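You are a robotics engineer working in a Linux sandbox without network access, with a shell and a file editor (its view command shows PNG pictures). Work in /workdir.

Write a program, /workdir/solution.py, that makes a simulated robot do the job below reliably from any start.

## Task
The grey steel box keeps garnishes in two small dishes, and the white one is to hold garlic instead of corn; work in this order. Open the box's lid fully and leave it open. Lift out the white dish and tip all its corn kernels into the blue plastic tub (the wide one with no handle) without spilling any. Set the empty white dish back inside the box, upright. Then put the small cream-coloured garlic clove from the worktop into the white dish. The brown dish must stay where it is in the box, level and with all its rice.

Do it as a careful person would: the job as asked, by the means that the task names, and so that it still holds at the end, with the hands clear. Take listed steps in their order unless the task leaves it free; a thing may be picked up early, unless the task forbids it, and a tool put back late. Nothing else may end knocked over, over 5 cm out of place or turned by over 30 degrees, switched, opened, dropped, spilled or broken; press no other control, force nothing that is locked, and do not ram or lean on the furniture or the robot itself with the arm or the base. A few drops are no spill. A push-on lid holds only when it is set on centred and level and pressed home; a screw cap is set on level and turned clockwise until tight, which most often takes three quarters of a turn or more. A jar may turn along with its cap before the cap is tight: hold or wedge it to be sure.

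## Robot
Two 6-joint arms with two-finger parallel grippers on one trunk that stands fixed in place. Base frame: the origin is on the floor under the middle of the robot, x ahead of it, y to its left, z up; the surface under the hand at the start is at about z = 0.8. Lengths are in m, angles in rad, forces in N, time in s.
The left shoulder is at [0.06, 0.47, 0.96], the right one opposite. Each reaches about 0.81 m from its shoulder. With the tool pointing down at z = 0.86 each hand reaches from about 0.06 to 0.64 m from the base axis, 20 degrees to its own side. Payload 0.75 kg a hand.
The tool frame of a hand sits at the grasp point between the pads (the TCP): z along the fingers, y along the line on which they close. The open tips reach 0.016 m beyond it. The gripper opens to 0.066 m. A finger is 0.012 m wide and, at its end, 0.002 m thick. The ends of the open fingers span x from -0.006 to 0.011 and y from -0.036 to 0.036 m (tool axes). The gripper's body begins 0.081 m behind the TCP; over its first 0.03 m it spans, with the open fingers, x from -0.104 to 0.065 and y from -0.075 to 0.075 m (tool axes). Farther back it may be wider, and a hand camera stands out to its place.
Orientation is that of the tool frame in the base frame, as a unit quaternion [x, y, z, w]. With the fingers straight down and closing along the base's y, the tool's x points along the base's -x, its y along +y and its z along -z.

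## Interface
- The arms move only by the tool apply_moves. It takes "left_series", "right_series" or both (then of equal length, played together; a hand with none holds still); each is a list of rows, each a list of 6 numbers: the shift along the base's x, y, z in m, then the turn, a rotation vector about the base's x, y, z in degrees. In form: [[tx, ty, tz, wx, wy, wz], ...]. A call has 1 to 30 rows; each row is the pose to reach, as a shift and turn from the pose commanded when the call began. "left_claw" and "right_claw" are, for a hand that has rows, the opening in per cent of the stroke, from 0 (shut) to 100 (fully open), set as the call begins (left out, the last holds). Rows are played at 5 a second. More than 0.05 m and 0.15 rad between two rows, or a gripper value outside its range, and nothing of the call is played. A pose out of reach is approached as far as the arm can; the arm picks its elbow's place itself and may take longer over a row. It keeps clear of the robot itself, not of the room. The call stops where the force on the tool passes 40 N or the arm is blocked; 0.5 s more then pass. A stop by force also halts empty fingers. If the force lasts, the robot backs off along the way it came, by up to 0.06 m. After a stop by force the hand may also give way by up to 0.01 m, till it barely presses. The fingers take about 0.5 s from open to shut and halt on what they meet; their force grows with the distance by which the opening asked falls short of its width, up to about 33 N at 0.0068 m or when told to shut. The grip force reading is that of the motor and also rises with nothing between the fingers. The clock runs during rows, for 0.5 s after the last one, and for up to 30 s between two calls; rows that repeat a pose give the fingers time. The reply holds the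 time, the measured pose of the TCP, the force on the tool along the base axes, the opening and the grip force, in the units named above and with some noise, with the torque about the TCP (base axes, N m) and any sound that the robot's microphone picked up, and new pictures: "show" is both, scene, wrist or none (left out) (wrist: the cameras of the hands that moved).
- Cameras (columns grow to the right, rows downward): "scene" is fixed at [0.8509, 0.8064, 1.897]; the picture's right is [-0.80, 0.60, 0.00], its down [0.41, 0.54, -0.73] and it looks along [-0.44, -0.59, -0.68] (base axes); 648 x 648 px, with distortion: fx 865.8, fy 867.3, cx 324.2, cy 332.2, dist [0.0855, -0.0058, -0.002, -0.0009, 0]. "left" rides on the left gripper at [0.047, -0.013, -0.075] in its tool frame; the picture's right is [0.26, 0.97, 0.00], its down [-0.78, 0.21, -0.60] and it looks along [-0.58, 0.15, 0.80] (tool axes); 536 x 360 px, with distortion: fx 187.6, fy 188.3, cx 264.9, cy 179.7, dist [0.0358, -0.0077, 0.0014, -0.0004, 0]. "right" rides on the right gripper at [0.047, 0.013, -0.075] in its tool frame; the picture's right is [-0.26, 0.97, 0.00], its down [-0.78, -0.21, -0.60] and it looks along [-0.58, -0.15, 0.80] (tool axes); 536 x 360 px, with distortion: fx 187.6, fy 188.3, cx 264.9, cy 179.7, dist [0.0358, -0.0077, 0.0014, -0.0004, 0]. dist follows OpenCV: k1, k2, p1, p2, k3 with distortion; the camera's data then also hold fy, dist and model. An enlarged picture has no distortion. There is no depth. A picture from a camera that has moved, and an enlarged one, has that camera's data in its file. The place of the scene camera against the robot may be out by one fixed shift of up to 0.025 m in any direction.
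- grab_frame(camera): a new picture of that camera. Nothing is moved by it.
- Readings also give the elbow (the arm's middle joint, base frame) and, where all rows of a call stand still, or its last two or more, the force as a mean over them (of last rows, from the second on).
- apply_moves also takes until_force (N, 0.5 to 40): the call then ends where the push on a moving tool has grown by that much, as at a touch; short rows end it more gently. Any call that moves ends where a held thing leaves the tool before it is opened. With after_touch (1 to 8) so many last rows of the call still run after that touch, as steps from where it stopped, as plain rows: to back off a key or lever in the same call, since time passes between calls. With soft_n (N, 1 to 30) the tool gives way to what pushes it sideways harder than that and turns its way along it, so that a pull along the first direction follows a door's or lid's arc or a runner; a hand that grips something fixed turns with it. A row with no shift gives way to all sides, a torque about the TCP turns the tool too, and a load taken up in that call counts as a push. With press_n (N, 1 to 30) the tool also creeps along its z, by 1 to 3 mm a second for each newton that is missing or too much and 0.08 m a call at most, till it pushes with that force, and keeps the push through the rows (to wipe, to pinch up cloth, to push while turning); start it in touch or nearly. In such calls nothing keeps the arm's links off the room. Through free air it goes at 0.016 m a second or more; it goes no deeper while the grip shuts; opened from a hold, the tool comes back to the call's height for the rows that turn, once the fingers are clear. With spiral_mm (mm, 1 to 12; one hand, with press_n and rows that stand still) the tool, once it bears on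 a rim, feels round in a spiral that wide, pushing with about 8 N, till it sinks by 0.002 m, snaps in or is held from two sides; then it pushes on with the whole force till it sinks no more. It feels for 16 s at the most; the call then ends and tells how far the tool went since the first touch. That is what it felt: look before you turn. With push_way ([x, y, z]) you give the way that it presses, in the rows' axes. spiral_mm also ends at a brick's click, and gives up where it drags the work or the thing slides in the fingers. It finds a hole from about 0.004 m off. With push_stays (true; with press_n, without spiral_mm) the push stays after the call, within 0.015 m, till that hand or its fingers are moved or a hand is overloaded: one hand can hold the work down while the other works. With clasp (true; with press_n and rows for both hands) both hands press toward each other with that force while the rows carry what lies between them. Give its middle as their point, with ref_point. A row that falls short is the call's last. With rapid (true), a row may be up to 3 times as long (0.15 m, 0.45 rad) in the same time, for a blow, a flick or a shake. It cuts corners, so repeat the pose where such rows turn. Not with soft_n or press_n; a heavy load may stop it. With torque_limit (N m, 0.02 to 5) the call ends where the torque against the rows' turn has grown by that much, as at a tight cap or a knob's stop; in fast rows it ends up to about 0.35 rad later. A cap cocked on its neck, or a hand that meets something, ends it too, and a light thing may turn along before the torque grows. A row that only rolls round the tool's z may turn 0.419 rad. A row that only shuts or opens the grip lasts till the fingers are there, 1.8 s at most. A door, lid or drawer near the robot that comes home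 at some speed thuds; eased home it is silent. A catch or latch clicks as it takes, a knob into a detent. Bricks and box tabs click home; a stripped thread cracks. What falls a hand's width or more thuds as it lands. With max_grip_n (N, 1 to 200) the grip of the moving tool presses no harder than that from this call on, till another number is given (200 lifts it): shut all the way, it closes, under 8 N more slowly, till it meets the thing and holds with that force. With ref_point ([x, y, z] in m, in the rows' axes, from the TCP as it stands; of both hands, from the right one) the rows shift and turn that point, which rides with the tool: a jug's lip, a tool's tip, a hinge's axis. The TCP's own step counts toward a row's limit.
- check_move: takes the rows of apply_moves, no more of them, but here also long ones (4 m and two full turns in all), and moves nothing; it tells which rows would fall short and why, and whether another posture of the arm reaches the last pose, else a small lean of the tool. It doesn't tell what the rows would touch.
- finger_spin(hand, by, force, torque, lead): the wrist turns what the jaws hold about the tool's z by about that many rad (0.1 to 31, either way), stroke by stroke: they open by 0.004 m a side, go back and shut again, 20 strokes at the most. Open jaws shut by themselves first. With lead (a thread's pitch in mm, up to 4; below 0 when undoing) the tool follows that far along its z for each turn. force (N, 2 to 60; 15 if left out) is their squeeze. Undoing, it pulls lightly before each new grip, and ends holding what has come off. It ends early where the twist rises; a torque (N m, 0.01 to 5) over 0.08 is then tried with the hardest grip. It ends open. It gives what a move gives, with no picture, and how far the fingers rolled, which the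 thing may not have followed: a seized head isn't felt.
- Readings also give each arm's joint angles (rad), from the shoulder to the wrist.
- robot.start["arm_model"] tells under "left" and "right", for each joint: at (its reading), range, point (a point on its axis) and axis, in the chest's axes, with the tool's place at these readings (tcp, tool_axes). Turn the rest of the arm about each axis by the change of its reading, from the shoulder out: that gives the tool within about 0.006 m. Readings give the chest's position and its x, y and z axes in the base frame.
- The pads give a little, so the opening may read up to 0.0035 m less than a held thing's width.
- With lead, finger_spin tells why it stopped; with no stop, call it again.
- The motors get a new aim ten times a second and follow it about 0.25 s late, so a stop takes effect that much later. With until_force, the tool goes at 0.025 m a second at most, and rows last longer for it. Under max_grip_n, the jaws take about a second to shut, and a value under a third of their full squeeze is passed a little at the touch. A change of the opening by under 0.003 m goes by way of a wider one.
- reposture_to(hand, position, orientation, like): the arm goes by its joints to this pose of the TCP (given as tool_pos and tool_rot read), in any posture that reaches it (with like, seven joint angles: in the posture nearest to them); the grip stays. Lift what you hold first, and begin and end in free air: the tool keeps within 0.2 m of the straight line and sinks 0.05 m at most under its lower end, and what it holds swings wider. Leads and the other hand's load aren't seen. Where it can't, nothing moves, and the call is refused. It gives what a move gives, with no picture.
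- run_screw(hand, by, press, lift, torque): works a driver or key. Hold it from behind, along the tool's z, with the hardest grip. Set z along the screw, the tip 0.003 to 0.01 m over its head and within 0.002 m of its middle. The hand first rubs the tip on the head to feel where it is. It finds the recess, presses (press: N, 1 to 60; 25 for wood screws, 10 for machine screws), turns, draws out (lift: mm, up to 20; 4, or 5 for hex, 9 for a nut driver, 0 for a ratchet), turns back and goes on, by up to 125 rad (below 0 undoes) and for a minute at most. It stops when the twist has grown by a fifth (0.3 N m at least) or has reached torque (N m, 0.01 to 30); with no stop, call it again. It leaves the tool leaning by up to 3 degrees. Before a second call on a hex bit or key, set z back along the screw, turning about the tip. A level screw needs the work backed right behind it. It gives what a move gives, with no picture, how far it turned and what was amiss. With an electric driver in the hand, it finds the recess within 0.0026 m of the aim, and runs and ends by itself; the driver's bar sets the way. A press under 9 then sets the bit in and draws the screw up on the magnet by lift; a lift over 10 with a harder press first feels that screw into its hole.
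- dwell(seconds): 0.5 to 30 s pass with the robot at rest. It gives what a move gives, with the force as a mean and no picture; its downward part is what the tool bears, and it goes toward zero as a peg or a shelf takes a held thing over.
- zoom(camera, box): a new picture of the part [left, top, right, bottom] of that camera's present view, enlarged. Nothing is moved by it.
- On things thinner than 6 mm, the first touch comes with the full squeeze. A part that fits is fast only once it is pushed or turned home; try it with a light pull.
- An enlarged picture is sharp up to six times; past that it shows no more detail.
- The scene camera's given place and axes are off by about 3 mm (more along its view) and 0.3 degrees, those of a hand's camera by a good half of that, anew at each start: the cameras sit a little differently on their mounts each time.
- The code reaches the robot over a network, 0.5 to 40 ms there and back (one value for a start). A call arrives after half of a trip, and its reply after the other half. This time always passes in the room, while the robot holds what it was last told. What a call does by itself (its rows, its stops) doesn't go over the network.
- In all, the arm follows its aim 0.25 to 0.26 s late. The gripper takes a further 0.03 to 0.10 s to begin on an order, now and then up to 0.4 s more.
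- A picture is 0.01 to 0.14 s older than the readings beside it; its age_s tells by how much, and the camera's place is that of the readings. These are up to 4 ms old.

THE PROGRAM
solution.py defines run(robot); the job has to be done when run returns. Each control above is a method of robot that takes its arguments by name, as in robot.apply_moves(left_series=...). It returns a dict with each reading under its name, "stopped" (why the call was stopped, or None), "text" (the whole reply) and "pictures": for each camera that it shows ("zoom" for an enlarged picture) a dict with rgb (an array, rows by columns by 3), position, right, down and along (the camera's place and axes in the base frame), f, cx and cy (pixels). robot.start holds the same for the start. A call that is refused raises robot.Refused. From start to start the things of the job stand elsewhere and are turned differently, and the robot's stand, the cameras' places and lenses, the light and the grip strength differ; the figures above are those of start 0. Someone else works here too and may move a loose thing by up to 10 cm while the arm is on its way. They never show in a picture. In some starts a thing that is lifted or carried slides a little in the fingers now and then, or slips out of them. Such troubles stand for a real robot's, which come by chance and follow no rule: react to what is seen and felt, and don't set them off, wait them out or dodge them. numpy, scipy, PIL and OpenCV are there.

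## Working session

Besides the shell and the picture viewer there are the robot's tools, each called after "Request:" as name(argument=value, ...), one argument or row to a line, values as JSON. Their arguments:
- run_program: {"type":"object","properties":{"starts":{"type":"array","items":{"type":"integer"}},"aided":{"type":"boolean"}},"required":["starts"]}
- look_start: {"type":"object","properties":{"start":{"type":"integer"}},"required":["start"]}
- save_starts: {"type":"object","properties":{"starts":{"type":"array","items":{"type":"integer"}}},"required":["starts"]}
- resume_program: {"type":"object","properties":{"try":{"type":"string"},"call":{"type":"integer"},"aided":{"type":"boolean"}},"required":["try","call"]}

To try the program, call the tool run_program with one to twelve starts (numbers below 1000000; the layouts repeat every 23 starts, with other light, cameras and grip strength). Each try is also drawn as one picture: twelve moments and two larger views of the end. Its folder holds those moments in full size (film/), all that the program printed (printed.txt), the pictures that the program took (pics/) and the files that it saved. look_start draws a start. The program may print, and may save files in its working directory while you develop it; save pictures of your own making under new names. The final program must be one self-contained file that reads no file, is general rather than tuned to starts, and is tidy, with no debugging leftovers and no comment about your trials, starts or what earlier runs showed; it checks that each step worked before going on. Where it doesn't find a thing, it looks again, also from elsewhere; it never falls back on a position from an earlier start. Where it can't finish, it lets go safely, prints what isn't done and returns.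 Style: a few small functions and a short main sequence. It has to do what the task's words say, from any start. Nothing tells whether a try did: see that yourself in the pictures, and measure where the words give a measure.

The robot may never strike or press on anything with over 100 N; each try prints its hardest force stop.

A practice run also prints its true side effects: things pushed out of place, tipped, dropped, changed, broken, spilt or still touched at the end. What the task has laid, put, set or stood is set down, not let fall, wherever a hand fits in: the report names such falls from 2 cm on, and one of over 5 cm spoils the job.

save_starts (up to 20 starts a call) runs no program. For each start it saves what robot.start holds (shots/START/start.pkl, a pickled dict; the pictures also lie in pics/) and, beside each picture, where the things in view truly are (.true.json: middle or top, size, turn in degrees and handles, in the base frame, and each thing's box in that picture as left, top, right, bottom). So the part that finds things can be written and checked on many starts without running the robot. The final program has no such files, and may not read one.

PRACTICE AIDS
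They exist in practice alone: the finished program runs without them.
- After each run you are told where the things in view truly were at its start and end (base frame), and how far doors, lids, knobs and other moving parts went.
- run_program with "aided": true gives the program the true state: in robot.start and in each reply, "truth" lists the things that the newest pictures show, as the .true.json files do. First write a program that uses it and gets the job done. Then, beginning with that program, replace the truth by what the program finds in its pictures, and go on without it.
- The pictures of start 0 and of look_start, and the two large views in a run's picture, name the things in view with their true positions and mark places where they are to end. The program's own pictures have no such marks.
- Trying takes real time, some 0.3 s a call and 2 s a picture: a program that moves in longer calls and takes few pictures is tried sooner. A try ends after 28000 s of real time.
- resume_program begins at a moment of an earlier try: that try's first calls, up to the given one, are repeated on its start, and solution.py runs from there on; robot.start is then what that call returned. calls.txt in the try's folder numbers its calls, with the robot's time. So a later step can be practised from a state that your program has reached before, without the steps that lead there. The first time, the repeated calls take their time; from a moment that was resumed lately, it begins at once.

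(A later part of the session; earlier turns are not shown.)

Request:
run_program(
  starts=[112,113,114,115,116,117,118,119,120,121,122,123],
  aided=true,
)

```text
start 112: the program ran to its end; ended at 278 s after 203 calls; force stops 0; side effects: none; picture: runs/029_start112/film.png
truly, at the start (base frame, m): cash box lid middle [0.429, -0.02, 0.873], turned to -0.0 degrees (shut 0.0, open 100.0); plastic tub middle [0.458, 0.303, 0.845], turned -170.0 degrees; garlic clove middle [0.271, 0.045, 0.807], turned 113.0 degrees; cash box hook middle [0.331, -0.031, 0.834], turned to 80.0 degrees (shut 0.0, open 80.0); cash box middle [0.43, -0.02, 0.832], turned -90.0 degrees; press lever middle [0.65, 0.0, 0.997], turned to 115.0 degrees (shut -14.0, open 115.0)
truly, at the end (base frame, m): cash box lid middle [0.557, -0.025, 0.953], turned to 100.0 degrees (shut 0.0, open 100.0); dip dish middle [0.442, 0.036, 0.819], turned 158.0 degrees; plastic tub middle [0.458, 0.303, 0.845], turned -170.0 degrees; cash box top [0.444, -0.023, 0.804], turned -91.0 degrees; garlic clove middle [0.443, 0.035, 0.818], turned 103.0 degrees; dip dish middle [0.443, -0.083, 0.819], turned -91.0 degrees; plastic cup middle [0.57, -0.35, 0.854], turned -90.0 degrees; press plate middle [0.647, 0.315, 0.933], turned to 105.0 degrees (shut 0.0, open 105.0); enamel mug middle [0.57, -0.49, 0.84], turned -70.0 degrees; cash box hook middle [0.344, -0.032, 0.834], turned to 80.0 degrees (shut 0.0, open 80.0)
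truly, parts that move: cash box lid turns from 0 (shut) to 100 (open) degrees: -0 at the start, -0 to 100 on the way, 100 at the end; cash box hook turns from 0 (shut) to 80 (open) degrees: 80 at the start, 80 to 80 on the way, 80 at the end; press lever turns from -14 (shut) to 115 (open) degrees: 115 at the start, 115 to 115 on the way, 115 at the end; press plate turns from 0 (shut) to 105 (open) degrees: 105 at the start, 105 to 105 on the way, 105 at the end; kitchen scale tare button slides from 0 (shut) to 2 (open) mm: -0 at the start, -0 to -0 on the way, -0 at the end
Trouble: what the left hand held slipped out
Trouble: the garlic is no longer where it was

start 113: the program ran to its end; ended at 223 s after 151 calls; force stops 4, the hardest at 40 N; side effects: none; picture: runs/029_start113/film.png
truly, at the start (base frame, m): cash box lid middle [0.479, -0.12, 0.873], turned to -0.0 degrees (shut 0.0, open 100.0); plastic tub middle [0.423, 0.224, 0.845], turned -40.0 degrees; garlic clove middle [0.319, 0.033, 0.807], turned 32.0 degrees; cash box hook middle [0.381, -0.131, 0.834], turned to 80.0 degrees (shut 0.0, open 80.0); cash box middle [0.48, -0.12, 0.832], turned -90.0 degrees; press lever middle [0.7, -0.1, 0.997], turned to 115.0 degrees (shut -14.0, open 115.0)
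truly, at the end (base frame, m): cash box lid middle [0.515, -0.137, 0.873], turned to -0.0 degrees (shut 0.0, open 100.0); plastic tub middle [0.423, 0.224, 0.845], turned -40.0 degrees; garlic clove middle [0.319, 0.033, 0.807], turned 32.0 degrees; cash box hook middle [0.418, -0.117, 0.834], turned to 80.0 degrees (shut 0.0, open 80.0); plastic cup middle [0.62, -0.45, 0.854], turned -90.0 degrees; cash box middle [0.515, -0.137, 0.832], turned -108.0 degrees
truly, parts that move: cash box lid turns from 0 (shut) to 100 (open) degrees: -0 at the start, -0 to 100 on the way, -0 at the end; cash box hook turns from 0 (shut) to 80 (open) degrees: 80 at the start, 80 to 80 on the way, 80 at the end; press lever turns from -14 (shut) to 115 (open) degrees: 115 at the start, 115 to 115 on the way, 115 at the end; press plate turns from 0 (shut) to 105 (open) degrees: 105 at the start, 105 to 105 on the way, 105 at the end; kitchen scale tare button slides from 0 (shut) to 2 (open) mm: -0 at the start, -0 to -0 on the way, -0 at the end
Trouble: what the left hand held slipped out
Trouble: the fingers did not get down to the dish
Trouble: the left hand was held up (stopped in row 9 (left hand): the force on the tool passed its limit at 40 N (the readings are from after the stop); the commanded pose is now the measured one)
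Trouble: the white dish is no longer where it was
Not done: empty the white dish into the tub; put the garlic into the white dish

start 114: the program ran to its end; ended at 290 s after 225 calls; force stops 6, the hardest at 49 N; side effects: none; picture: runs/029_start114/film.png
truly, at the start (base frame, m): cash box lid middle [0.429, -0.07, 0.873], turned to -0.0 degrees (shut 0.0, open 100.0); plastic tub middle [0.372, 0.29, 0.845], turned -180.0 degrees; garlic clove middle [0.257, 0.211, 0.807], turned -158.0 degrees; cash box hook middle [0.331, -0.081, 0.834], turned to 80.0 degrees (shut 0.0, open 80.0); cash box middle [0.43, -0.07, 0.832], turned -90.0 degrees; press plate middle [0.647, 0.265, 0.933], turned to 105.0 degrees (shut 0.0, open 105.0); press lever middle [0.65, -0.05, 0.997], turned to 115.0 degrees (shut -14.0, open 115.0)
truly, at the end (base frame, m): cash box lid middle [0.549, -0.067, 0.953], turned to 100.0 degrees (shut 0.0, open 100.0); dip dish middle [0.427, -0.011, 0.819], turned -95.0 degrees; plastic tub middle [0.372, 0.29, 0.845], turned -180.0 degrees; cash box top [0.436, -0.068, 0.804], turned -90.0 degrees; garlic clove middle [0.428, -0.013, 0.818], turned 137.0 degrees; dip dish middle [0.436, -0.128, 0.819], turned -90.0 degrees; plastic cup middle [0.57, -0.4, 0.854], turned -90.0 degrees; press plate middle [0.647, 0.265, 0.933], turned to 105.0 degrees (shut 0.0, open 105.0); cash box hook middle [0.337, -0.079, 0.834], turned to 80.0 degrees (shut 0.0, open 80.0); enamel mug middle [0.57, -0.54, 0.84], turned -70.0 degrees; kitchen scale middle [0.63, 0.47, 0.809], turned -90.0 degrees; cash box middle [0.436, -0.068, 0.832], turned -90.0 degrees
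truly, parts that move: cash box lid turns from 0 (shut) to 100 (open) degrees: -0 at the start, -0 to 100 on the way, 100 at the end; cash box hook turns from 0 (shut) to 80 (open) degrees: 80 at the start, 80 to 80 on the way, 80 at the end; press plate turns from 0 (shut) to 105 (open) degrees: 105 at the start, 105 to 105 on the way, 105 at the end; press lever turns from -14 (shut) to 115 (open) degrees: 115 at the start, 115 to 115 on the way, 115 at the end; kitchen scale tare button slides from 0 (shut) to 2 (open) mm: -0 at the start, -0 to -0 on the way, -0 at the end
Trouble: the garlic is not in the white dish

start 115: the program ran to its end; ended at 219 s after 154 calls; force stops 0; side effects: none; picture: runs/029_start115/film.png
truly, at the start (base frame, m): cash box lid middle [0.429, -0.12, 0.873], turned to -0.0 degrees (shut 0.0, open 100.0); plastic tub middle [0.366, 0.185, 0.845], turned -7.0 degrees; garlic clove middle [0.289, -0.1, 0.807], turned -147.0 degrees; cash box hook middle [0.331, -0.131, 0.834], turned to 80.0 degrees (shut 0.0, open 80.0); cash box middle [0.43, -0.12, 0.832], turned -90.0 degrees; press lever middle [0.65, -0.1, 0.997], turned to 115.0 degrees (shut -14.0, open 115.0); press plate middle [0.647, 0.215, 0.933], turned to 105.0 degrees (shut 0.0, open 105.0)
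truly, at the end (base frame, m): cash box lid middle [0.543, -0.124, 0.953], turned to 100.0 degrees (shut 0.0, open 100.0); dip dish middle [0.428, -0.065, 0.819], turned -81.0 degrees; plastic tub middle [0.366, 0.185, 0.845], turned -7.0 degrees; cash box top [0.43, -0.125, 0.804], turned -89.0 degrees; garlic clove middle [0.424, -0.065, 0.819], turned -42.0 degrees; dip dish middle [0.431, -0.185, 0.819], turned -89.0 degrees; cash box hook middle [0.331, -0.136, 0.834], turned to 80.0 degrees (shut 0.0, open 80.0); plastic cup middle [0.57, -0.45, 0.854], turned -90.0 degrees; cash box middle [0.43, -0.125, 0.832], turned -89.0 degrees; enamel mug middle [0.57, -0.59, 0.84], turned -70.0 degrees; press plate middle [0.647, 0.215, 0.933], turned to 105.0 degrees (shut 0.0, open 105.0); kitchen scale middle [0.63, 0.42, 0.809], turned -90.0 degrees
truly, parts that move: cash box lid turns from 0 (shut) to 100 (open) degrees: -0 at the start, -0 to 100 on the way, 100 at the end; cash box hook turns from 0 (shut) to 80 (open) degrees: 80 at the start, 80 to 80 on the way, 80 at the end; press lever turns from -14 (shut) to 115 (open) degrees: 115 at the start, 115 to 115 on the way, 115 at the end; press plate turns from 0 (shut) to 105 (open) degrees: 105 at the start, 105 to 105 on the way, 105 at the end; kitchen scale tare button slides from 0 (shut) to 2 (open) mm: -0 at the start, -0 to -0 on the way, -0 at the end

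start 116: the program ran to its end; ended at 222 s after 153 calls; force stops 0; side effects: none; picture: runs/029_start116/film.png
truly, at the start (base frame, m): cash box lid middle [0.429, -0.12, 0.873], turned to -0.0 degrees (shut 0.0, open 100.0); plastic tub middle [0.337, 0.235, 0.845], turned -77.0 degrees; garlic clove middle [0.278, -0.071, 0.807], turned 143.0 degrees; cash box hook middle [0.331, -0.131, 0.834], turned to 80.0 degrees (shut 0.0, open 80.0); cash box middle [0.43, -0.12, 0.832], turned -90.0 degrees; press lever middle [0.65, -0.1, 0.997], turned to 115.0 degrees (shut -14.0, open 115.0); press plate middle [0.647, 0.215, 0.933], turned to 105.0 degrees (shut 0.0, open 105.0)
truly, at the end (base frame, m): cash box lid middle [0.545, -0.122, 0.953], turned to 100.0 degrees (shut 0.0, open 100.0); dip dish middle [0.429, -0.063, 0.819], turned -81.0 degrees; plastic tub middle [0.337, 0.235, 0.845], turned -77.0 degrees; cash box top [0.432, -0.122, 0.804], turned -90.0 degrees; garlic clove middle [0.427, -0.064, 0.818], turned 91.0 degrees; dip dish middle [0.432, -0.182, 0.819], turned -90.0 degrees; cash box hook middle [0.333, -0.132, 0.834], turned to 80.0 degrees (shut 0.0, open 80.0); plastic cup middle [0.57, -0.45, 0.854], turned -90.0 degrees; cash box middle [0.432, -0.122, 0.832], turned -90.0 degrees; press plate middle [0.647, 0.215, 0.933], turned to 105.0 degrees (shut 0.0, open 105.0); enamel mug middle [0.57, -0.59, 0.84], turned -70.0 degrees; kitchen scale middle [0.63, 0.42, 0.809], turned -90.0 degrees
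truly, parts that move: cash box lid turns from 0 (shut) to 100 (open) degrees: -0 at the start, -0 to 100 on the way, 100 at the end; cash box hook turns from 0 (shut) to 80 (open) degrees: 80 at the start, 80 to 80 on the way, 80 at the end; press lever turns from -14 (shut) to 115 (open) degrees: 115 at the start, 115 to 115 on the way, 115 at the end; press plate turns from 0 (shut) to 105 (open) degrees: 105 at the start, 105 to 105 on the way, 105 at the end; kitchen scale tare button slides from 0 (shut) to 2 (open) mm: -0 at the start, -0 to -0 on the way, -0 at the end

start 117: the program ran to its end; ended at 269 s after 197 calls; force stops 0; side effects: none; picture: runs/029_start117/film.png
truly, at the start (base frame, m): cash box lid middle [0.479, -0.12, 0.873], turned to -0.0 degrees (shut 0.0, open 100.0); plastic tub middle [0.47, 0.133, 0.845], turned 62.0 degrees; garlic clove middle [0.302, 0.097, 0.807], turned -144.0 degrees; cash box hook middle [0.381, -0.131, 0.834], turned to 80.0 degrees (shut 0.0, open 80.0); cash box middle [0.48, -0.12, 0.832], turned -90.0 degrees; press lever middle [0.7, -0.1, 0.997], turned to 115.0 degrees (shut -14.0, open 115.0)
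truly, at the end (base frame, m): cash box lid middle [0.594, -0.125, 0.953], turned to 100.0 degrees (shut 0.0, open 100.0); dip dish middle [0.47, -0.072, 0.819], turned -103.0 degrees; plastic tub middle [0.47, 0.133, 0.845], turned 62.0 degrees; garlic clove middle [0.471, -0.071, 0.818], turned -135.0 degrees; dip dish middle [0.48, -0.183, 0.819], turned -91.0 degrees; cash box hook middle [0.382, -0.132, 0.834], turned to 80.0 degrees (shut 0.0, open 80.0); plastic cup middle [0.62, -0.45, 0.854], turned -90.0 degrees; cash box middle [0.481, -0.123, 0.832], turned -91.0 degrees
truly, parts that move: cash box lid turns from 0 (shut) to 100 (open) degrees: -0 at the start, -0 to 100 on the way, 100 at the end; cash box hook turns from 0 (shut) to 80 (open) degrees: 80 at the start, 80 to 80 on the way, 80 at the end; press lever turns from -14 (shut) to 115 (open) degrees: 115 at the start, 115 to 115 on the way, 115 at the end; kitchen scale tare button slides from 0 (shut) to 2 (open) mm: -0 at the start, -0 to -0 on the way, -0 at the end; press plate turns from 0 (shut) to 105 (open) degrees: 105 at the start, 105 to 105 on the way, 105 at the end
Trouble: the garlic is no longer where it was

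start 118: the program ran to its end; ended at 207 s after 150 calls; force stops 0; side effects: none; picture: runs/029_start118/film.png
truly, at the start (base frame, m): cash box lid middle [0.429, -0.12, 0.873], turned to -0.0 degrees (shut 0.0, open 100.0); plastic tub middle [0.401, 0.122, 0.845], turned 169.0 degrees; garlic clove middle [0.301, -0.049, 0.807], turned 120.0 degrees; cash box hook middle [0.331, -0.131, 0.834], turned to 80.0 degrees (shut 0.0, open 80.0); cash box middle [0.43, -0.12, 0.832], turned -90.0 degrees; press lever middle [0.65, -0.1, 0.997], turned to 115.0 degrees (shut -14.0, open 115.0); press plate middle [0.647, 0.215, 0.933], turned to 105.0 degrees (shut 0.0, open 105.0)
truly, at the end (base frame, m): cash box lid middle [0.548, -0.12, 0.953], turned to 100.0 degrees (shut 0.0, open 100.0); dip dish middle [0.422, -0.063, 0.819], turned -94.0 degrees; plastic tub middle [0.401, 0.122, 0.845], turned 169.0 degrees; cash box top [0.434, -0.12, 0.804], turned -90.0 degrees; garlic clove middle [0.422, -0.063, 0.819], turned -163.0 degrees; dip dish middle [0.434, -0.18, 0.819], turned -90.0 degrees; cash box hook middle [0.335, -0.13, 0.834], turned to 80.0 degrees (shut 0.0, open 80.0); plastic cup middle [0.57, -0.45, 0.854], turned -90.0 degrees; kitchen scale tare button middle [0.544, 0.365, 0.819], slid to -0.0 (shut 0.0, open 0.002); cash box middle [0.434, -0.12, 0.832], turned -90.0 degrees; press plate middle [0.647, 0.215, 0.933], turned to 105.0 degrees (shut 0.0, open 105.0); enamel mug middle [0.57, -0.59, 0.84], turned -70.0 degrees; kitchen scale middle [0.63, 0.42, 0.809], turned -90.0 degrees
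truly, parts that move: cash box lid turns from 0 (shut) to 100 (open) degrees: -0 at the start, -0 to 100 on the way, 100 at the end; cash box hook turns from 0 (shut) to 80 (open) degrees: 80 at the start, 80 to 80 on the way, 80 at the end; press lever turns from -14 (shut) to 115 (open) degrees: 115 at the start, 115 to 115 on the way, 115 at the end; press plate turns from 0 (shut) to 105 (open) degrees: 105 at the start, 105 to 105 on the way, 105 at the end; kitchen scale tare button slides from 0 (shut) to 2 (open) mm: -0 at the start, -0 to -0 on the way, -0 at the end

start 119: the program ran to its end; ended at 212 s after 150 calls; force stops 0; side effects: none; picture: runs/029_start119/film.png
truly, at the start (base frame, m): cash box lid middle [0.429, -0.07, 0.873], turned to -0.0 degrees (shut 0.0, open 100.0); plastic tub middle [0.394, 0.143, 0.845], turned 1.0 degrees; garlic clove middle [0.266, 0.031, 0.807], turned -11.0 degrees; cash box hook middle [0.331, -0.081, 0.834], turned to 80.0 degrees (shut 0.0, open 80.0); cash box middle [0.43, -0.07, 0.832], turned -90.0 degrees; press lever middle [0.65, -0.05, 0.997], turned to 115.0 degrees (shut -14.0, open 115.0)
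truly, at the end (base frame, m): cash box lid middle [0.563, -0.076, 0.953], turned to 100.0 degrees (shut 0.0, open 100.0); dip dish middle [0.437, -0.015, 0.819], turned -104.0 degrees; plastic tub middle [0.394, 0.143, 0.845], turned 1.0 degrees; cash box top [0.45, -0.075, 0.804], turned -91.0 degrees; garlic clove middle [0.438, -0.013, 0.819], turned -66.0 degrees; dip dish middle [0.449, -0.136, 0.819], turned -91.0 degrees; plastic cup middle [0.57, -0.4, 0.854], turned -90.0 degrees; cash box hook middle [0.351, -0.085, 0.834], turned to 80.0 degrees (shut 0.0, open 80.0); press plate middle [0.647, 0.265, 0.933], turned to 105.0 degrees (shut 0.0, open 105.0); enamel mug middle [0.57, -0.54, 0.84], turned -70.0 degrees; cash box middle [0.45, -0.075, 0.832], turned -91.0 degrees; kitchen scale middle [0.63, 0.47, 0.809], turned -90.0 degrees
truly, parts that move: cash box lid turns from 0 (shut) to 100 (open) degrees: -0 at the start, -0 to 100 on the way, 100 at the end; cash box hook turns from 0 (shut) to 80 (open) degrees: 80 at the start, 80 to 80 on the way, 80 at the end; press lever turns from -14 (shut) to 115 (open) degrees: 115 at the start, 115 to 115 on the way, 115 at the end; press plate turns from 0 (shut) to 105 (open) degrees: 105 at the start, 105 to 105 on the way, 105 at the end; kitchen scale tare button slides from 0 (shut) to 2 (open) mm: -0 at the start, -0 to -0 on the way, -0 at the end

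start 120: the program ran to its end; ended at 205 s after 149 calls; force stops 0; side effects: none; picture: runs/029_start120/film.png
truly, at the start (base frame, m): cash box lid middle [0.429, -0.12, 0.873], turned to -0.0 degrees (shut 0.0, open 100.0); plastic tub middle [0.36, 0.222, 0.845], turned -63.0 degrees; garlic clove middle [0.371, 0.034, 0.807], turned 38.0 degrees; cash box hook middle [0.331, -0.131, 0.834], turned to 80.0 degrees (shut 0.0, open 80.0); cash box middle [0.43, -0.12, 0.832], turned -90.0 degrees; press lever middle [0.65, -0.1, 0.997], turned to 115.0 degrees (shut -14.0, open 115.0); press plate middle [0.647, 0.215, 0.933], turned to 105.0 degrees (shut 0.0, open 105.0)
truly, at the end (base frame, m): cash box lid middle [0.552, -0.12, 0.953], turned to 100.0 degrees (shut 0.0, open 100.0); dip dish middle [0.433, -0.053, 0.819], turned -92.0 degrees; plastic tub middle [0.36, 0.222, 0.845], turned -63.0 degrees; cash box top [0.439, -0.118, 0.804], turned -91.0 degrees; garlic clove middle [0.422, -0.071, 0.818], turned 42.0 degrees; dip dish middle [0.437, -0.179, 0.819], turned -91.0 degrees; cash box hook middle [0.339, -0.127, 0.834], turned to 80.0 degrees (shut 0.0, open 80.0); plastic cup middle [0.57, -0.45, 0.854], turned -90.0 degrees; cash box middle [0.439, -0.118, 0.832], turned -91.0 degrees; press plate middle [0.647, 0.215, 0.933], turned to 105.0 degrees (shut 0.0, open 105.0); enamel mug middle [0.57, -0.59, 0.84], turned -70.0 degrees
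truly, parts that move: cash box lid turns from 0 (shut) to 100 (open) degrees: -0 at the start, -0 to 100 on the way, 100 at the end; cash box hook turns from 0 (shut) to 80 (open) degrees: 80 at the start, 80 to 80 on the way, 80 at the end; press lever turns from -14 (shut) to 115 (open) degrees: 115 at the start, 115 to 115 on the way, 115 at the end; press plate turns from 0 (shut) to 105 (open) degrees: 105 at the start, 105 to 105 on the way, 105 at the end; kitchen scale tare button slides from 0 (shut) to 2 (open) mm: -0 at the start, -0 to -0 on the way, -0 at the end

start 121: the program ran to its end; ended at 264 s after 194 calls; force stops 0; side effects: none; picture: runs/029_start121/film.png
truly, at the start (base frame, m): cash box lid middle [0.429, -0.12, 0.873], turned to -0.0 degrees (shut 0.0, open 100.0); plastic tub middle [0.437, 0.136, 0.845], turned -13.0 degrees; garlic clove middle [0.297, 0.082, 0.807], turned -27.0 degrees; cash box hook middle [0.331, -0.131, 0.834], turned to 80.0 degrees (shut 0.0, open 80.0); cash box middle [0.43, -0.12, 0.832], turned -90.0 degrees; press lever middle [0.65, -0.1, 0.997], turned to 115.0 degrees (shut -14.0, open 115.0); press plate middle [0.647, 0.215, 0.933], turned to 105.0 degrees (shut 0.0, open 105.0)
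truly, at the end (base frame, m): cash box lid middle [0.539, -0.122, 0.953], turned to 100.0 degrees (shut 0.0, open 100.0); dip dish middle [0.409, -0.069, 0.819], turned -93.0 degrees; plastic tub middle [0.437, 0.136, 0.845], turned -13.0 degrees; cash box top [0.426, -0.124, 0.804], turned -89.0 degrees; garlic clove middle [0.407, -0.072, 0.819], turned 5.0 degrees; dip dish middle [0.427, -0.184, 0.819], turned -89.0 degrees; cash box hook middle [0.327, -0.136, 0.834], turned to 80.0 degrees (shut 0.0, open 80.0); plastic cup middle [0.57, -0.45, 0.854], turned -90.0 degrees; cash box middle [0.426, -0.124, 0.832], turned -89.0 degrees; press plate middle [0.647, 0.215, 0.933], turned to 105.0 degrees (shut 0.0, open 105.0); enamel mug middle [0.57, -0.59, 0.84], turned -70.0 degrees; kitchen scale middle [0.63, 0.42, 0.809], turned -90.0 degrees
truly, parts that move: cash box lid turns from 0 (shut) to 100 (open) degrees: -0 at the start, -0 to 100 on the way, 100 at the end; cash box hook turns from 0 (shut) to 80 (open) degrees: 80 at the start, 80 to 80 on the way, 80 at the end; press lever turns from -14 (shut) to 115 (open) degrees: 115 at the start, 115 to 115 on the way, 115 at the end; press plate turns from 0 (shut) to 105 (open) degrees: 105 at the start, 105 to 105 on the way, 105 at the end; kitchen scale tare button slides from 0 (shut) to 2 (open) mm: -0 at the start, -0 to -0 on the way, -0 at the end
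Trouble: what the right hand held slipped out

start 122: the program ran to its end; ended at 369 s after 329 calls; force stops 0; side effects: none; picture: runs/029_start122/film.png
truly, at the start (base frame, m): cash box lid middle [0.429, -0.07, 0.873], turned to -0.0 degrees (shut 0.0, open 100.0); plastic tub middle [0.308, 0.249, 0.845], turned -85.0 degrees; garlic clove middle [0.278, 0.128, 0.807], turned -91.0 degrees; cash box hook middle [0.331, -0.081, 0.834], turned to 80.0 degrees (shut 0.0, open 80.0); cash box middle [0.43, -0.07, 0.832], turned -90.0 degrees; press lever middle [0.65, -0.05, 0.997], turned to 115.0 degrees (shut -14.0, open 115.0)
truly, at the end (base frame, m): cash box lid middle [0.549, -0.071, 0.953], turned to 100.0 degrees (shut 0.0, open 100.0); dip dish middle [0.43, -0.013, 0.819], turned -86.0 degrees; plastic tub middle [0.308, 0.249, 0.845], turned -85.0 degrees; cash box top [0.436, -0.073, 0.804], turned -89.0 degrees; garlic clove middle [0.427, -0.011, 0.819], turned -106.0 degrees; dip dish middle [0.437, -0.133, 0.819], turned -89.0 degrees; plastic cup middle [0.57, -0.4, 0.854], turned -90.0 degrees; cash box hook middle [0.337, -0.086, 0.834], turned to 80.0 degrees (shut 0.0, open 80.0); press plate middle [0.647, 0.265, 0.933], turned to 105.0 degrees (shut 0.0, open 105.0); enamel mug middle [0.57, -0.54, 0.84], turned -70.0 degrees; cash box middle [0.436, -0.073, 0.832], turned -89.0 degrees; kitchen scale middle [0.63, 0.47, 0.809], turned -90.0 degrees
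truly, parts that move: cash box lid turns from 0 (shut) to 100 (open) degrees: -0 at the start, -0 to 100 on the way, 100 at the end; cash box hook turns from 0 (shut) to 80 (open) degrees: 80 at the start, 80 to 80 on the way, 80 at the end; press lever turns from -14 (shut) to 115 (open) degrees: 115 at the start, 115 to 115 on the way, 115 at the end; press plate turns from 0 (shut) to 105 (open) degrees: 105 at the start, 105 to 105 on the way, 105 at the end; kitchen scale tare button slides from 0 (shut) to 2 (open) mm: -0 at the start, -0 to -0 on the way, -0 at the end
Trouble: the fingers did not get round the garlic

start 123: the program ran to its end; ended at 254 s after 175 calls; force stops 0; side effects: none; picture: runs/029_start123/film.png
truly, at the start (base frame, m): cash box lid middle [0.429, -0.12, 0.873], turned to -0.0 degrees (shut 0.0, open 100.0); plastic tub middle [0.358, 0.152, 0.845], turned -93.0 degrees; garlic clove middle [0.252, 0.089, 0.807], turned 47.0 degrees; cash box hook middle [0.331, -0.131, 0.834], turned to 80.0 degrees (shut 0.0, open 80.0); cash box middle [0.43, -0.12, 0.832], turned -90.0 degrees; press lever middle [0.65, -0.1, 0.997], turned to 115.0 degrees (shut -14.0, open 115.0); press plate middle [0.647, 0.215, 0.933], turned to 105.0 degrees (shut 0.0, open 105.0)
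truly, at the end (base frame, m): cash box lid middle [0.542, -0.121, 0.953], turned to 100.0 degrees (shut 0.0, open 100.0); dip dish middle [0.431, -0.056, 0.819], turned -81.0 degrees; plastic tub middle [0.358, 0.152, 0.845], turned -93.0 degrees; cash box top [0.429, -0.122, 0.804], turned -90.0 degrees; garlic clove middle [0.426, -0.051, 0.818], turned 40.0 degrees; dip dish middle [0.429, -0.182, 0.819], turned -90.0 degrees; cash box hook middle [0.329, -0.133, 0.834], turned to 80.0 degrees (shut 0.0, open 80.0); plastic cup middle [0.57, -0.45, 0.854], turned -90.0 degrees; cash box middle [0.429, -0.122, 0.832], turned -90.0 degrees; press plate middle [0.647, 0.215, 0.933], turned to 105.0 degrees (shut 0.0, open 105.0); enamel mug middle [0.57, -0.59, 0.84], turned -70.0 degrees; kitchen scale middle [0.63, 0.42, 0.809], turned -90.0 degrees
truly, parts that move: cash box lid turns from 0 (shut) to 100 (open) degrees: -0 at the start, -0 to 100 on the way, 100 at the end; cash box hook turns from 0 (shut) to 80 (open) degrees: 80 at the start, 80 to 80 on the way, 80 at the end; press lever turns from -14 (shut) to 115 (open) degrees: 115 at the start, 115 to 115 on the way, 115 at the end; press plate turns from 0 (shut) to 105 (open) degrees: 105 at the start, 105 to 105 on the way, 105 at the end; kitchen scale tare button slides from 0 (shut) to 2 (open) mm: -0 at the start, -0 to -0 on the way, -0 at the end
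Trouble: the garlic is no longer where it was
```

```bash
cd /workdir; ls dev; wc -l dev/p*.py
```

```text
c2.py
c3.py
c4.py
col.py
common.py
core.py
core_015.py
core_016.py
e1.py
e2.py
e3.py
errs.pkl
fit0.py
g1.py
g2.py
g3.py
j1.py
j2.py
k2.py
kin.py
lg.sh
lib0.py
lib1.py
masks.pkl
mk.sh
p1_see.py
p2_hand.py
p3_job.py
p9_dev.py
res.sh
show.py
slip.py
sum.py
t1.py
t2.py
t3.py
t4.py
t5.py
t6.py
t7.py
t8.py
tr.py
v1.py
  221 dev/p1_see.py
  238 dev/p2_hand.py
  318 dev/p3_job.py
   93 dev/p9_dev.py
  870 total
```

```bash
cd /workdir/dev; cat p1_see.py
```

```text
"""Open the steel box, tip the white dish's corn into the blue tub, and put the garlic in the dish.

The hand cameras find each thing by fitting its known outline to the picture. Places are kept as
the hand that looked reads them, so that the arm's own errors cancel in the move that follows.
A pose is [x, y, z, heading, lean, roll] in m and degrees: the fingers lean from straight down
toward the heading, and roll about their own axis.
"""
from collections import namedtuple
from contextlib import suppress
from itertools import product
from operator import itemgetter
from types import SimpleNamespace

import cv2
import numpy as np
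from numpy.linalg import norm
from scipy.optimize import minimize
from scipy.spatial.transform import Rotation

WORKTOP = 0.8
BOX_HALF = np.array([0.09, 0.125])
BOX_FLOOR, BOX_WALL, BOX_TOP = 0.004, 0.065, 0.08
HINGE = np.array([0.09, 0.0, BOX_WALL])
HANDLE = np.array([-0.04, 0.0, 0.106])
DISH_RADIUS, DISH_HEIGHT, DISH_OFF_MIDDLE = 0.0422, 0.03, 0.057
TUB_RADIUS, TUB_FOOT_RADIUS, TUB_HEIGHT = 0.0665, 0.047, 0.09

ARM_LENGTH, WRIST_TO_TCP, FULL_OPENING = 0.606, 0.2, 0.066
STAND_EDGE, STAND_TOP = 0.19, 0.835
TRAVEL_HEIGHT = 0.96
LIFT, CARRY = 0.085, 0.13
TRIES = 4
THINNEST_GRIP = 0.0008
DISH_WALL_SLOPE = 18
PINCH_RADIUS, PINCH_ABOVE_RIM, PINCH_OPENING = 0.0415, 0.003, 0.017
GARLIC_MIDDLE, GARLIC_OPENING, DISH_BOTTOM = 0.007, 0.04, 0.006
PADS = np.array([0.002, 0.0, 0.009])
POUR = [(15, 0.06, 0.05), (45, 0.03, 0.04), (78, 0.008, 0.02), (122, 0.008, 0.015)]


class Failure(Exception):
    """A step could not be done."""


# ---------------------------------------------------------------- geometry

def about(axis, degrees):
    return Rotation.from_euler(axis, degrees, degrees=True)


def orientation(pose):
    return about("ZYZ", np.transpose([pose[3], 180 - pose[4], pose[5]]))


def direction(degrees):
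    return np.array([np.cos(np.radians(degrees)), np.sin(np.radians(degrees)), 0.0])


def bearing(vector):
    return np.degrees(np.arctan2(vector[1], vector[0]))


def up(height):
    return np.array([0.0, 0.0, height])


def rings(*layers):
    """Points on level circles, each given as (radius, height)."""
    return np.array([r * direction(a) + up(z) for r, z in layers for a in range(0, 360, 10)])


def finger(side, width):
    """Corners of one finger in the tool frame."""
    return np.array([[0.002 + x * min(0.006 + 0.3 * back, 0.022), side * (width / 2 + y * (0.003 + 0.34 * back)),
                      0.016 - back] for back in np.linspace(0, 0.076, 9) for x in (-1, 1) for y in (0, 1)])


# ---------------------------------------------------------------- seeing

def grey_paint(r, g, b):
    glare = np.maximum(b - 0.2, 0)
    return np.where(b - r > 0.55, 0, np.clip(b - r - glare, 0, 0.3))


def blue(r, g, b):
    return np.clip(b - r - 0.3, 0, 0.8)


def pale(r, g, b):
    return np.clip(r, -1.0, 0.1)


def whiter(r, g, b):
    return np.where(r > -0.45, np.clip(g - r, 0, 0.12), 0)


def yellow(r, g, b):
    return np.clip(g - b - 0.7 * np.abs(r - g - 0.1), 0, 0.6)


Thing = namedtuple("Thing", "name shape colour contrast foot step height_slack", defaults=[0.008])
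BOX = Thing("the box", np.array(list(product(*zip(-BOX_HALF, BOX_HALF), (0, BOX_TOP)))),
            grey_paint, 0.1, WORKTOP, 0.02)
TUB = Thing("the tub", rings((TUB_FOOT_RADIUS, 0), (TUB_RADIUS, TUB_HEIGHT)), blue, 0.3, WORKTOP, 0.02)
DISH = Thing("the white dish", rings((0.02, 0.002), (0.035, 0.016), (DISH_RADIUS, DISH_HEIGHT - 0.001)),
             pale, 0.33, WORKTOP + BOX_FLOOR, 0.012)
DISH_IN_TUB = DISH._replace(contrast=0.3)
DISH_ON_WORKTOP = DISH._replace(colour=whiter, contrast=0.035, foot=WORKTOP, height_slack=0.002)
CORN = Thing("the corn", rings((0.028, 0.015)), yellow, 0.1, WORKTOP + BOX_FLOOR, 0.01)
GARLIC = Thing("the garlic", rings((0.004, 0.001), (0.0076, 0.004), (0.0087, 0.007), (0.0076, 0.0105), (0.004, 0.0135)),
               yellow, 0.18, WORKTOP, 0.006, 0.0007)


class View:
    """One picture of a hand camera, without distortion, and the part that the hand leaves free."""

    def __init__(self, picture, tcp, hidden):
        self.lens = np.array([[picture["f"], 0, picture["cx"]], [0, picture["fy"], picture["cy"]], [0, 0, 1]])
        self.axes = np.array([picture["right"], picture["down"], picture["along"]])
        self.eye, self.tcp = np.array(picture["position"]), tcp
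        rgb = cv2.undistort(np.float32(picture["rgb"]) + 4, self.lens, np.array(picture["dist"]))
        self.tone = np.log(cv2.GaussianBlur(np.maximum(rgb, 4), (0, 0), 0.7))
        blocked = np.uint8(rgb.min(axis=2) < 3.9)
        for body in hidden:
            cv2.fillConvexPoly(blocked, cv2.convexHull(np.int32(self.pixels(body))), 1)
        self.free = cv2.dilate(blocked, np.ones((9, 9))) == 0

    def pixels(self, points):
        seen = (points - self.eye) @ (self.lens @ self.axes).T
        return np.float32(seen[:, :2] / np.maximum(seen[:, 2:], 0.005))

    def worktop_tone(self):
        """The worktop's colour, from the warmer of the pixels that it may fill."""
        grid = np.array(list(product(np.arange(0.26, 0.55, 0.005), np.arange(-0.4, 0.5, 0.005), [WORKTOP])))
        u, v = np.int32(self.pixels(grid)).T
        inside = (u >= 0) & (v >= 0) & (u < self.free.shape[1]) & (v < self.free.shape[0])
        u, v = u[inside], v[inside]
        tones = self.tone[v, u][self.free[v, u]]
        warmth = tones[:, 0] - tones[:, 2]
        return np.median(tones[warmth > np.percentile(warmth, 70)], axis=0)

    def summer(self, values):
        """A function that gives the sum of the values, and the free area, within a convex outline."""
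        layers = np.dstack([values * self.free, self.free])
        totals = np.pad(np.cumsum(layers, axis=1, dtype=float), ((0, 0), (1, 0), (0, 0)))

        def total(outline):
            hull = cv2.convexHull(outline)[:, 0]
            hull = np.roll(hull, -hull[:, 1].argmin(), axis=0)
            low = hull[:, 1].argmax()
            rows = np.arange(max(int(np.ceil(hull[0, 1])), 0), min(int(hull[low, 1]) + 1, len(totals)))
            ends = []
            for side in (hull[:low + 1], np.vstack([hull[:1], hull[:low - 1:-1]])):
                at = np.clip(np.interp(rows, side[:, 1], side[:, 0]) + 0.5, 0, totals.shape[1] - 1.001)
                k, part = at.astype(int), at[:, None] % 1
                ends.append((totals[rows, k] * (1 - part) + totals[rows, k + 1] * part).sum(axis=0))
            return ends[0] - ends[1]
        return total

    def contrast(self, total, points):
        """Mean value inside an outline and in a band round it; None where too little is in view."""
        outline = self.pixels(points)
        middle = outline.mean(axis=0)
        inner, outer = total(outline), total(middle + 1.35 * (outline - middle))
        band = outer - inner
        if inner[1] < np.clip(0.3 * cv2.contourArea(cv2.convexHull(outline)), 20, 8000) or band[1] < 0.12 * inner[1]:
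            return None
        return inner[0] / inner[1], band[0] / band[1]

    def fit(self, thing, total, start, yaw):
        """Slide, turn and tilt the thing's outline until it best covers the thing in the picture."""
        middle = thing.shape.mean(axis=0)
        sight = (start + middle - self.eye) / (self.eye - start - middle)[2]
        slack = np.array([0.04, 0.04, thing.height_slack, 0.2, 0.05, 0.05])
        weight = 0.1 * np.sqrt(total(self.pixels(thing.shape + start))[1])

        def placed(x):
            """The outline's points as seen, and the foot's place with the hand's tilt error taken out."""
            tilt = Rotation.from_rotvec([x[4], x[5], 0])
            centre = start + middle + [x[0], x[1], 0] - x[2] * sight
            points = centre + (tilt * Rotation.from_rotvec(up(np.radians(yaw) + x[3]))).apply(thing.shape - middle)
            return points, self.tcp + tilt.inv().apply(centre - self.tcp) - middle

        def cost(x):
            points, foot = placed(x)
            return weight * np.sum((np.r_[foot - start, x[3:]] / slack) ** 2) - total(self.pixels(points))[0]

        x = np.zeros(6)
        for size in (0.6, -0.4, 0.2):
            corners = np.vstack([x, x + size * np.diag([thing.step, thing.step, *slack[2:]])])
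            x = minimize(cost, x, method="Nelder-Mead", options=dict(initial_simplex=corners, maxfev=350)).x
        points, foot = placed(x)
        return np.r_[foot, yaw + np.degrees(x[3])], points

    def find(self, thing, near, within, allowed=None):
        """[x, y, z, yaw] of the middle of the thing's foot, or None if it is not seen near there."""
        values = thing.colour(*self.tone.transpose(2, 0, 1))
        total = self.summer(values)
        best, start, levels = 0, None, None
        for dx, dy in product(*[np.arange(-half, half + 1e-6, thing.step) for half in np.broadcast_to(within, 2)]):
            spot = np.array([near[0] + dx, near[1] + dy, thing.foot])
            means = self.contrast(total, thing.shape + spot)
            if means and means[0] - means[1] > best and (allowed is None or allowed(spot)):
                best, start, levels = means[0] - means[1], spot, means
        if best < thing.contrast / 2:
            return None
        evidence = self.summer(np.clip((values - np.mean(levels)) / (best / 2), -1, 1))
        place, points = self.fit(thing, evidence, start, near[3] if len(near) > 3 else 0)
        means = self.contrast(total, points)
        stands_out = means and means[0] - means[1] > thing.contrast
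        return place if stands_out and norm(place[:3] - start) < 0.012 + thing.shape[:, 0].max() else None

    def yellow_area(self, dish):
        """How much of the dish's inside is yellower than the rest of it, in square metres."""
        inside = np.zeros(self.free.shape, np.uint8)
        outline = self.pixels(rings((0.036, DISH_HEIGHT)) + dish[:3])
        cv2.fillConvexPoly(inside, cv2.convexHull(np.int32(outline)), 1)
        tones = self.tone[(inside > 0) & self.free]
        tint = (tones[:, 0] + tones[:, 1]) / 2 - tones[:, 2]
        return np.pi * 0.036 ** 2 * np.sum(tint > np.percentile(tint, 25) + 0.15) / inside.sum()
```

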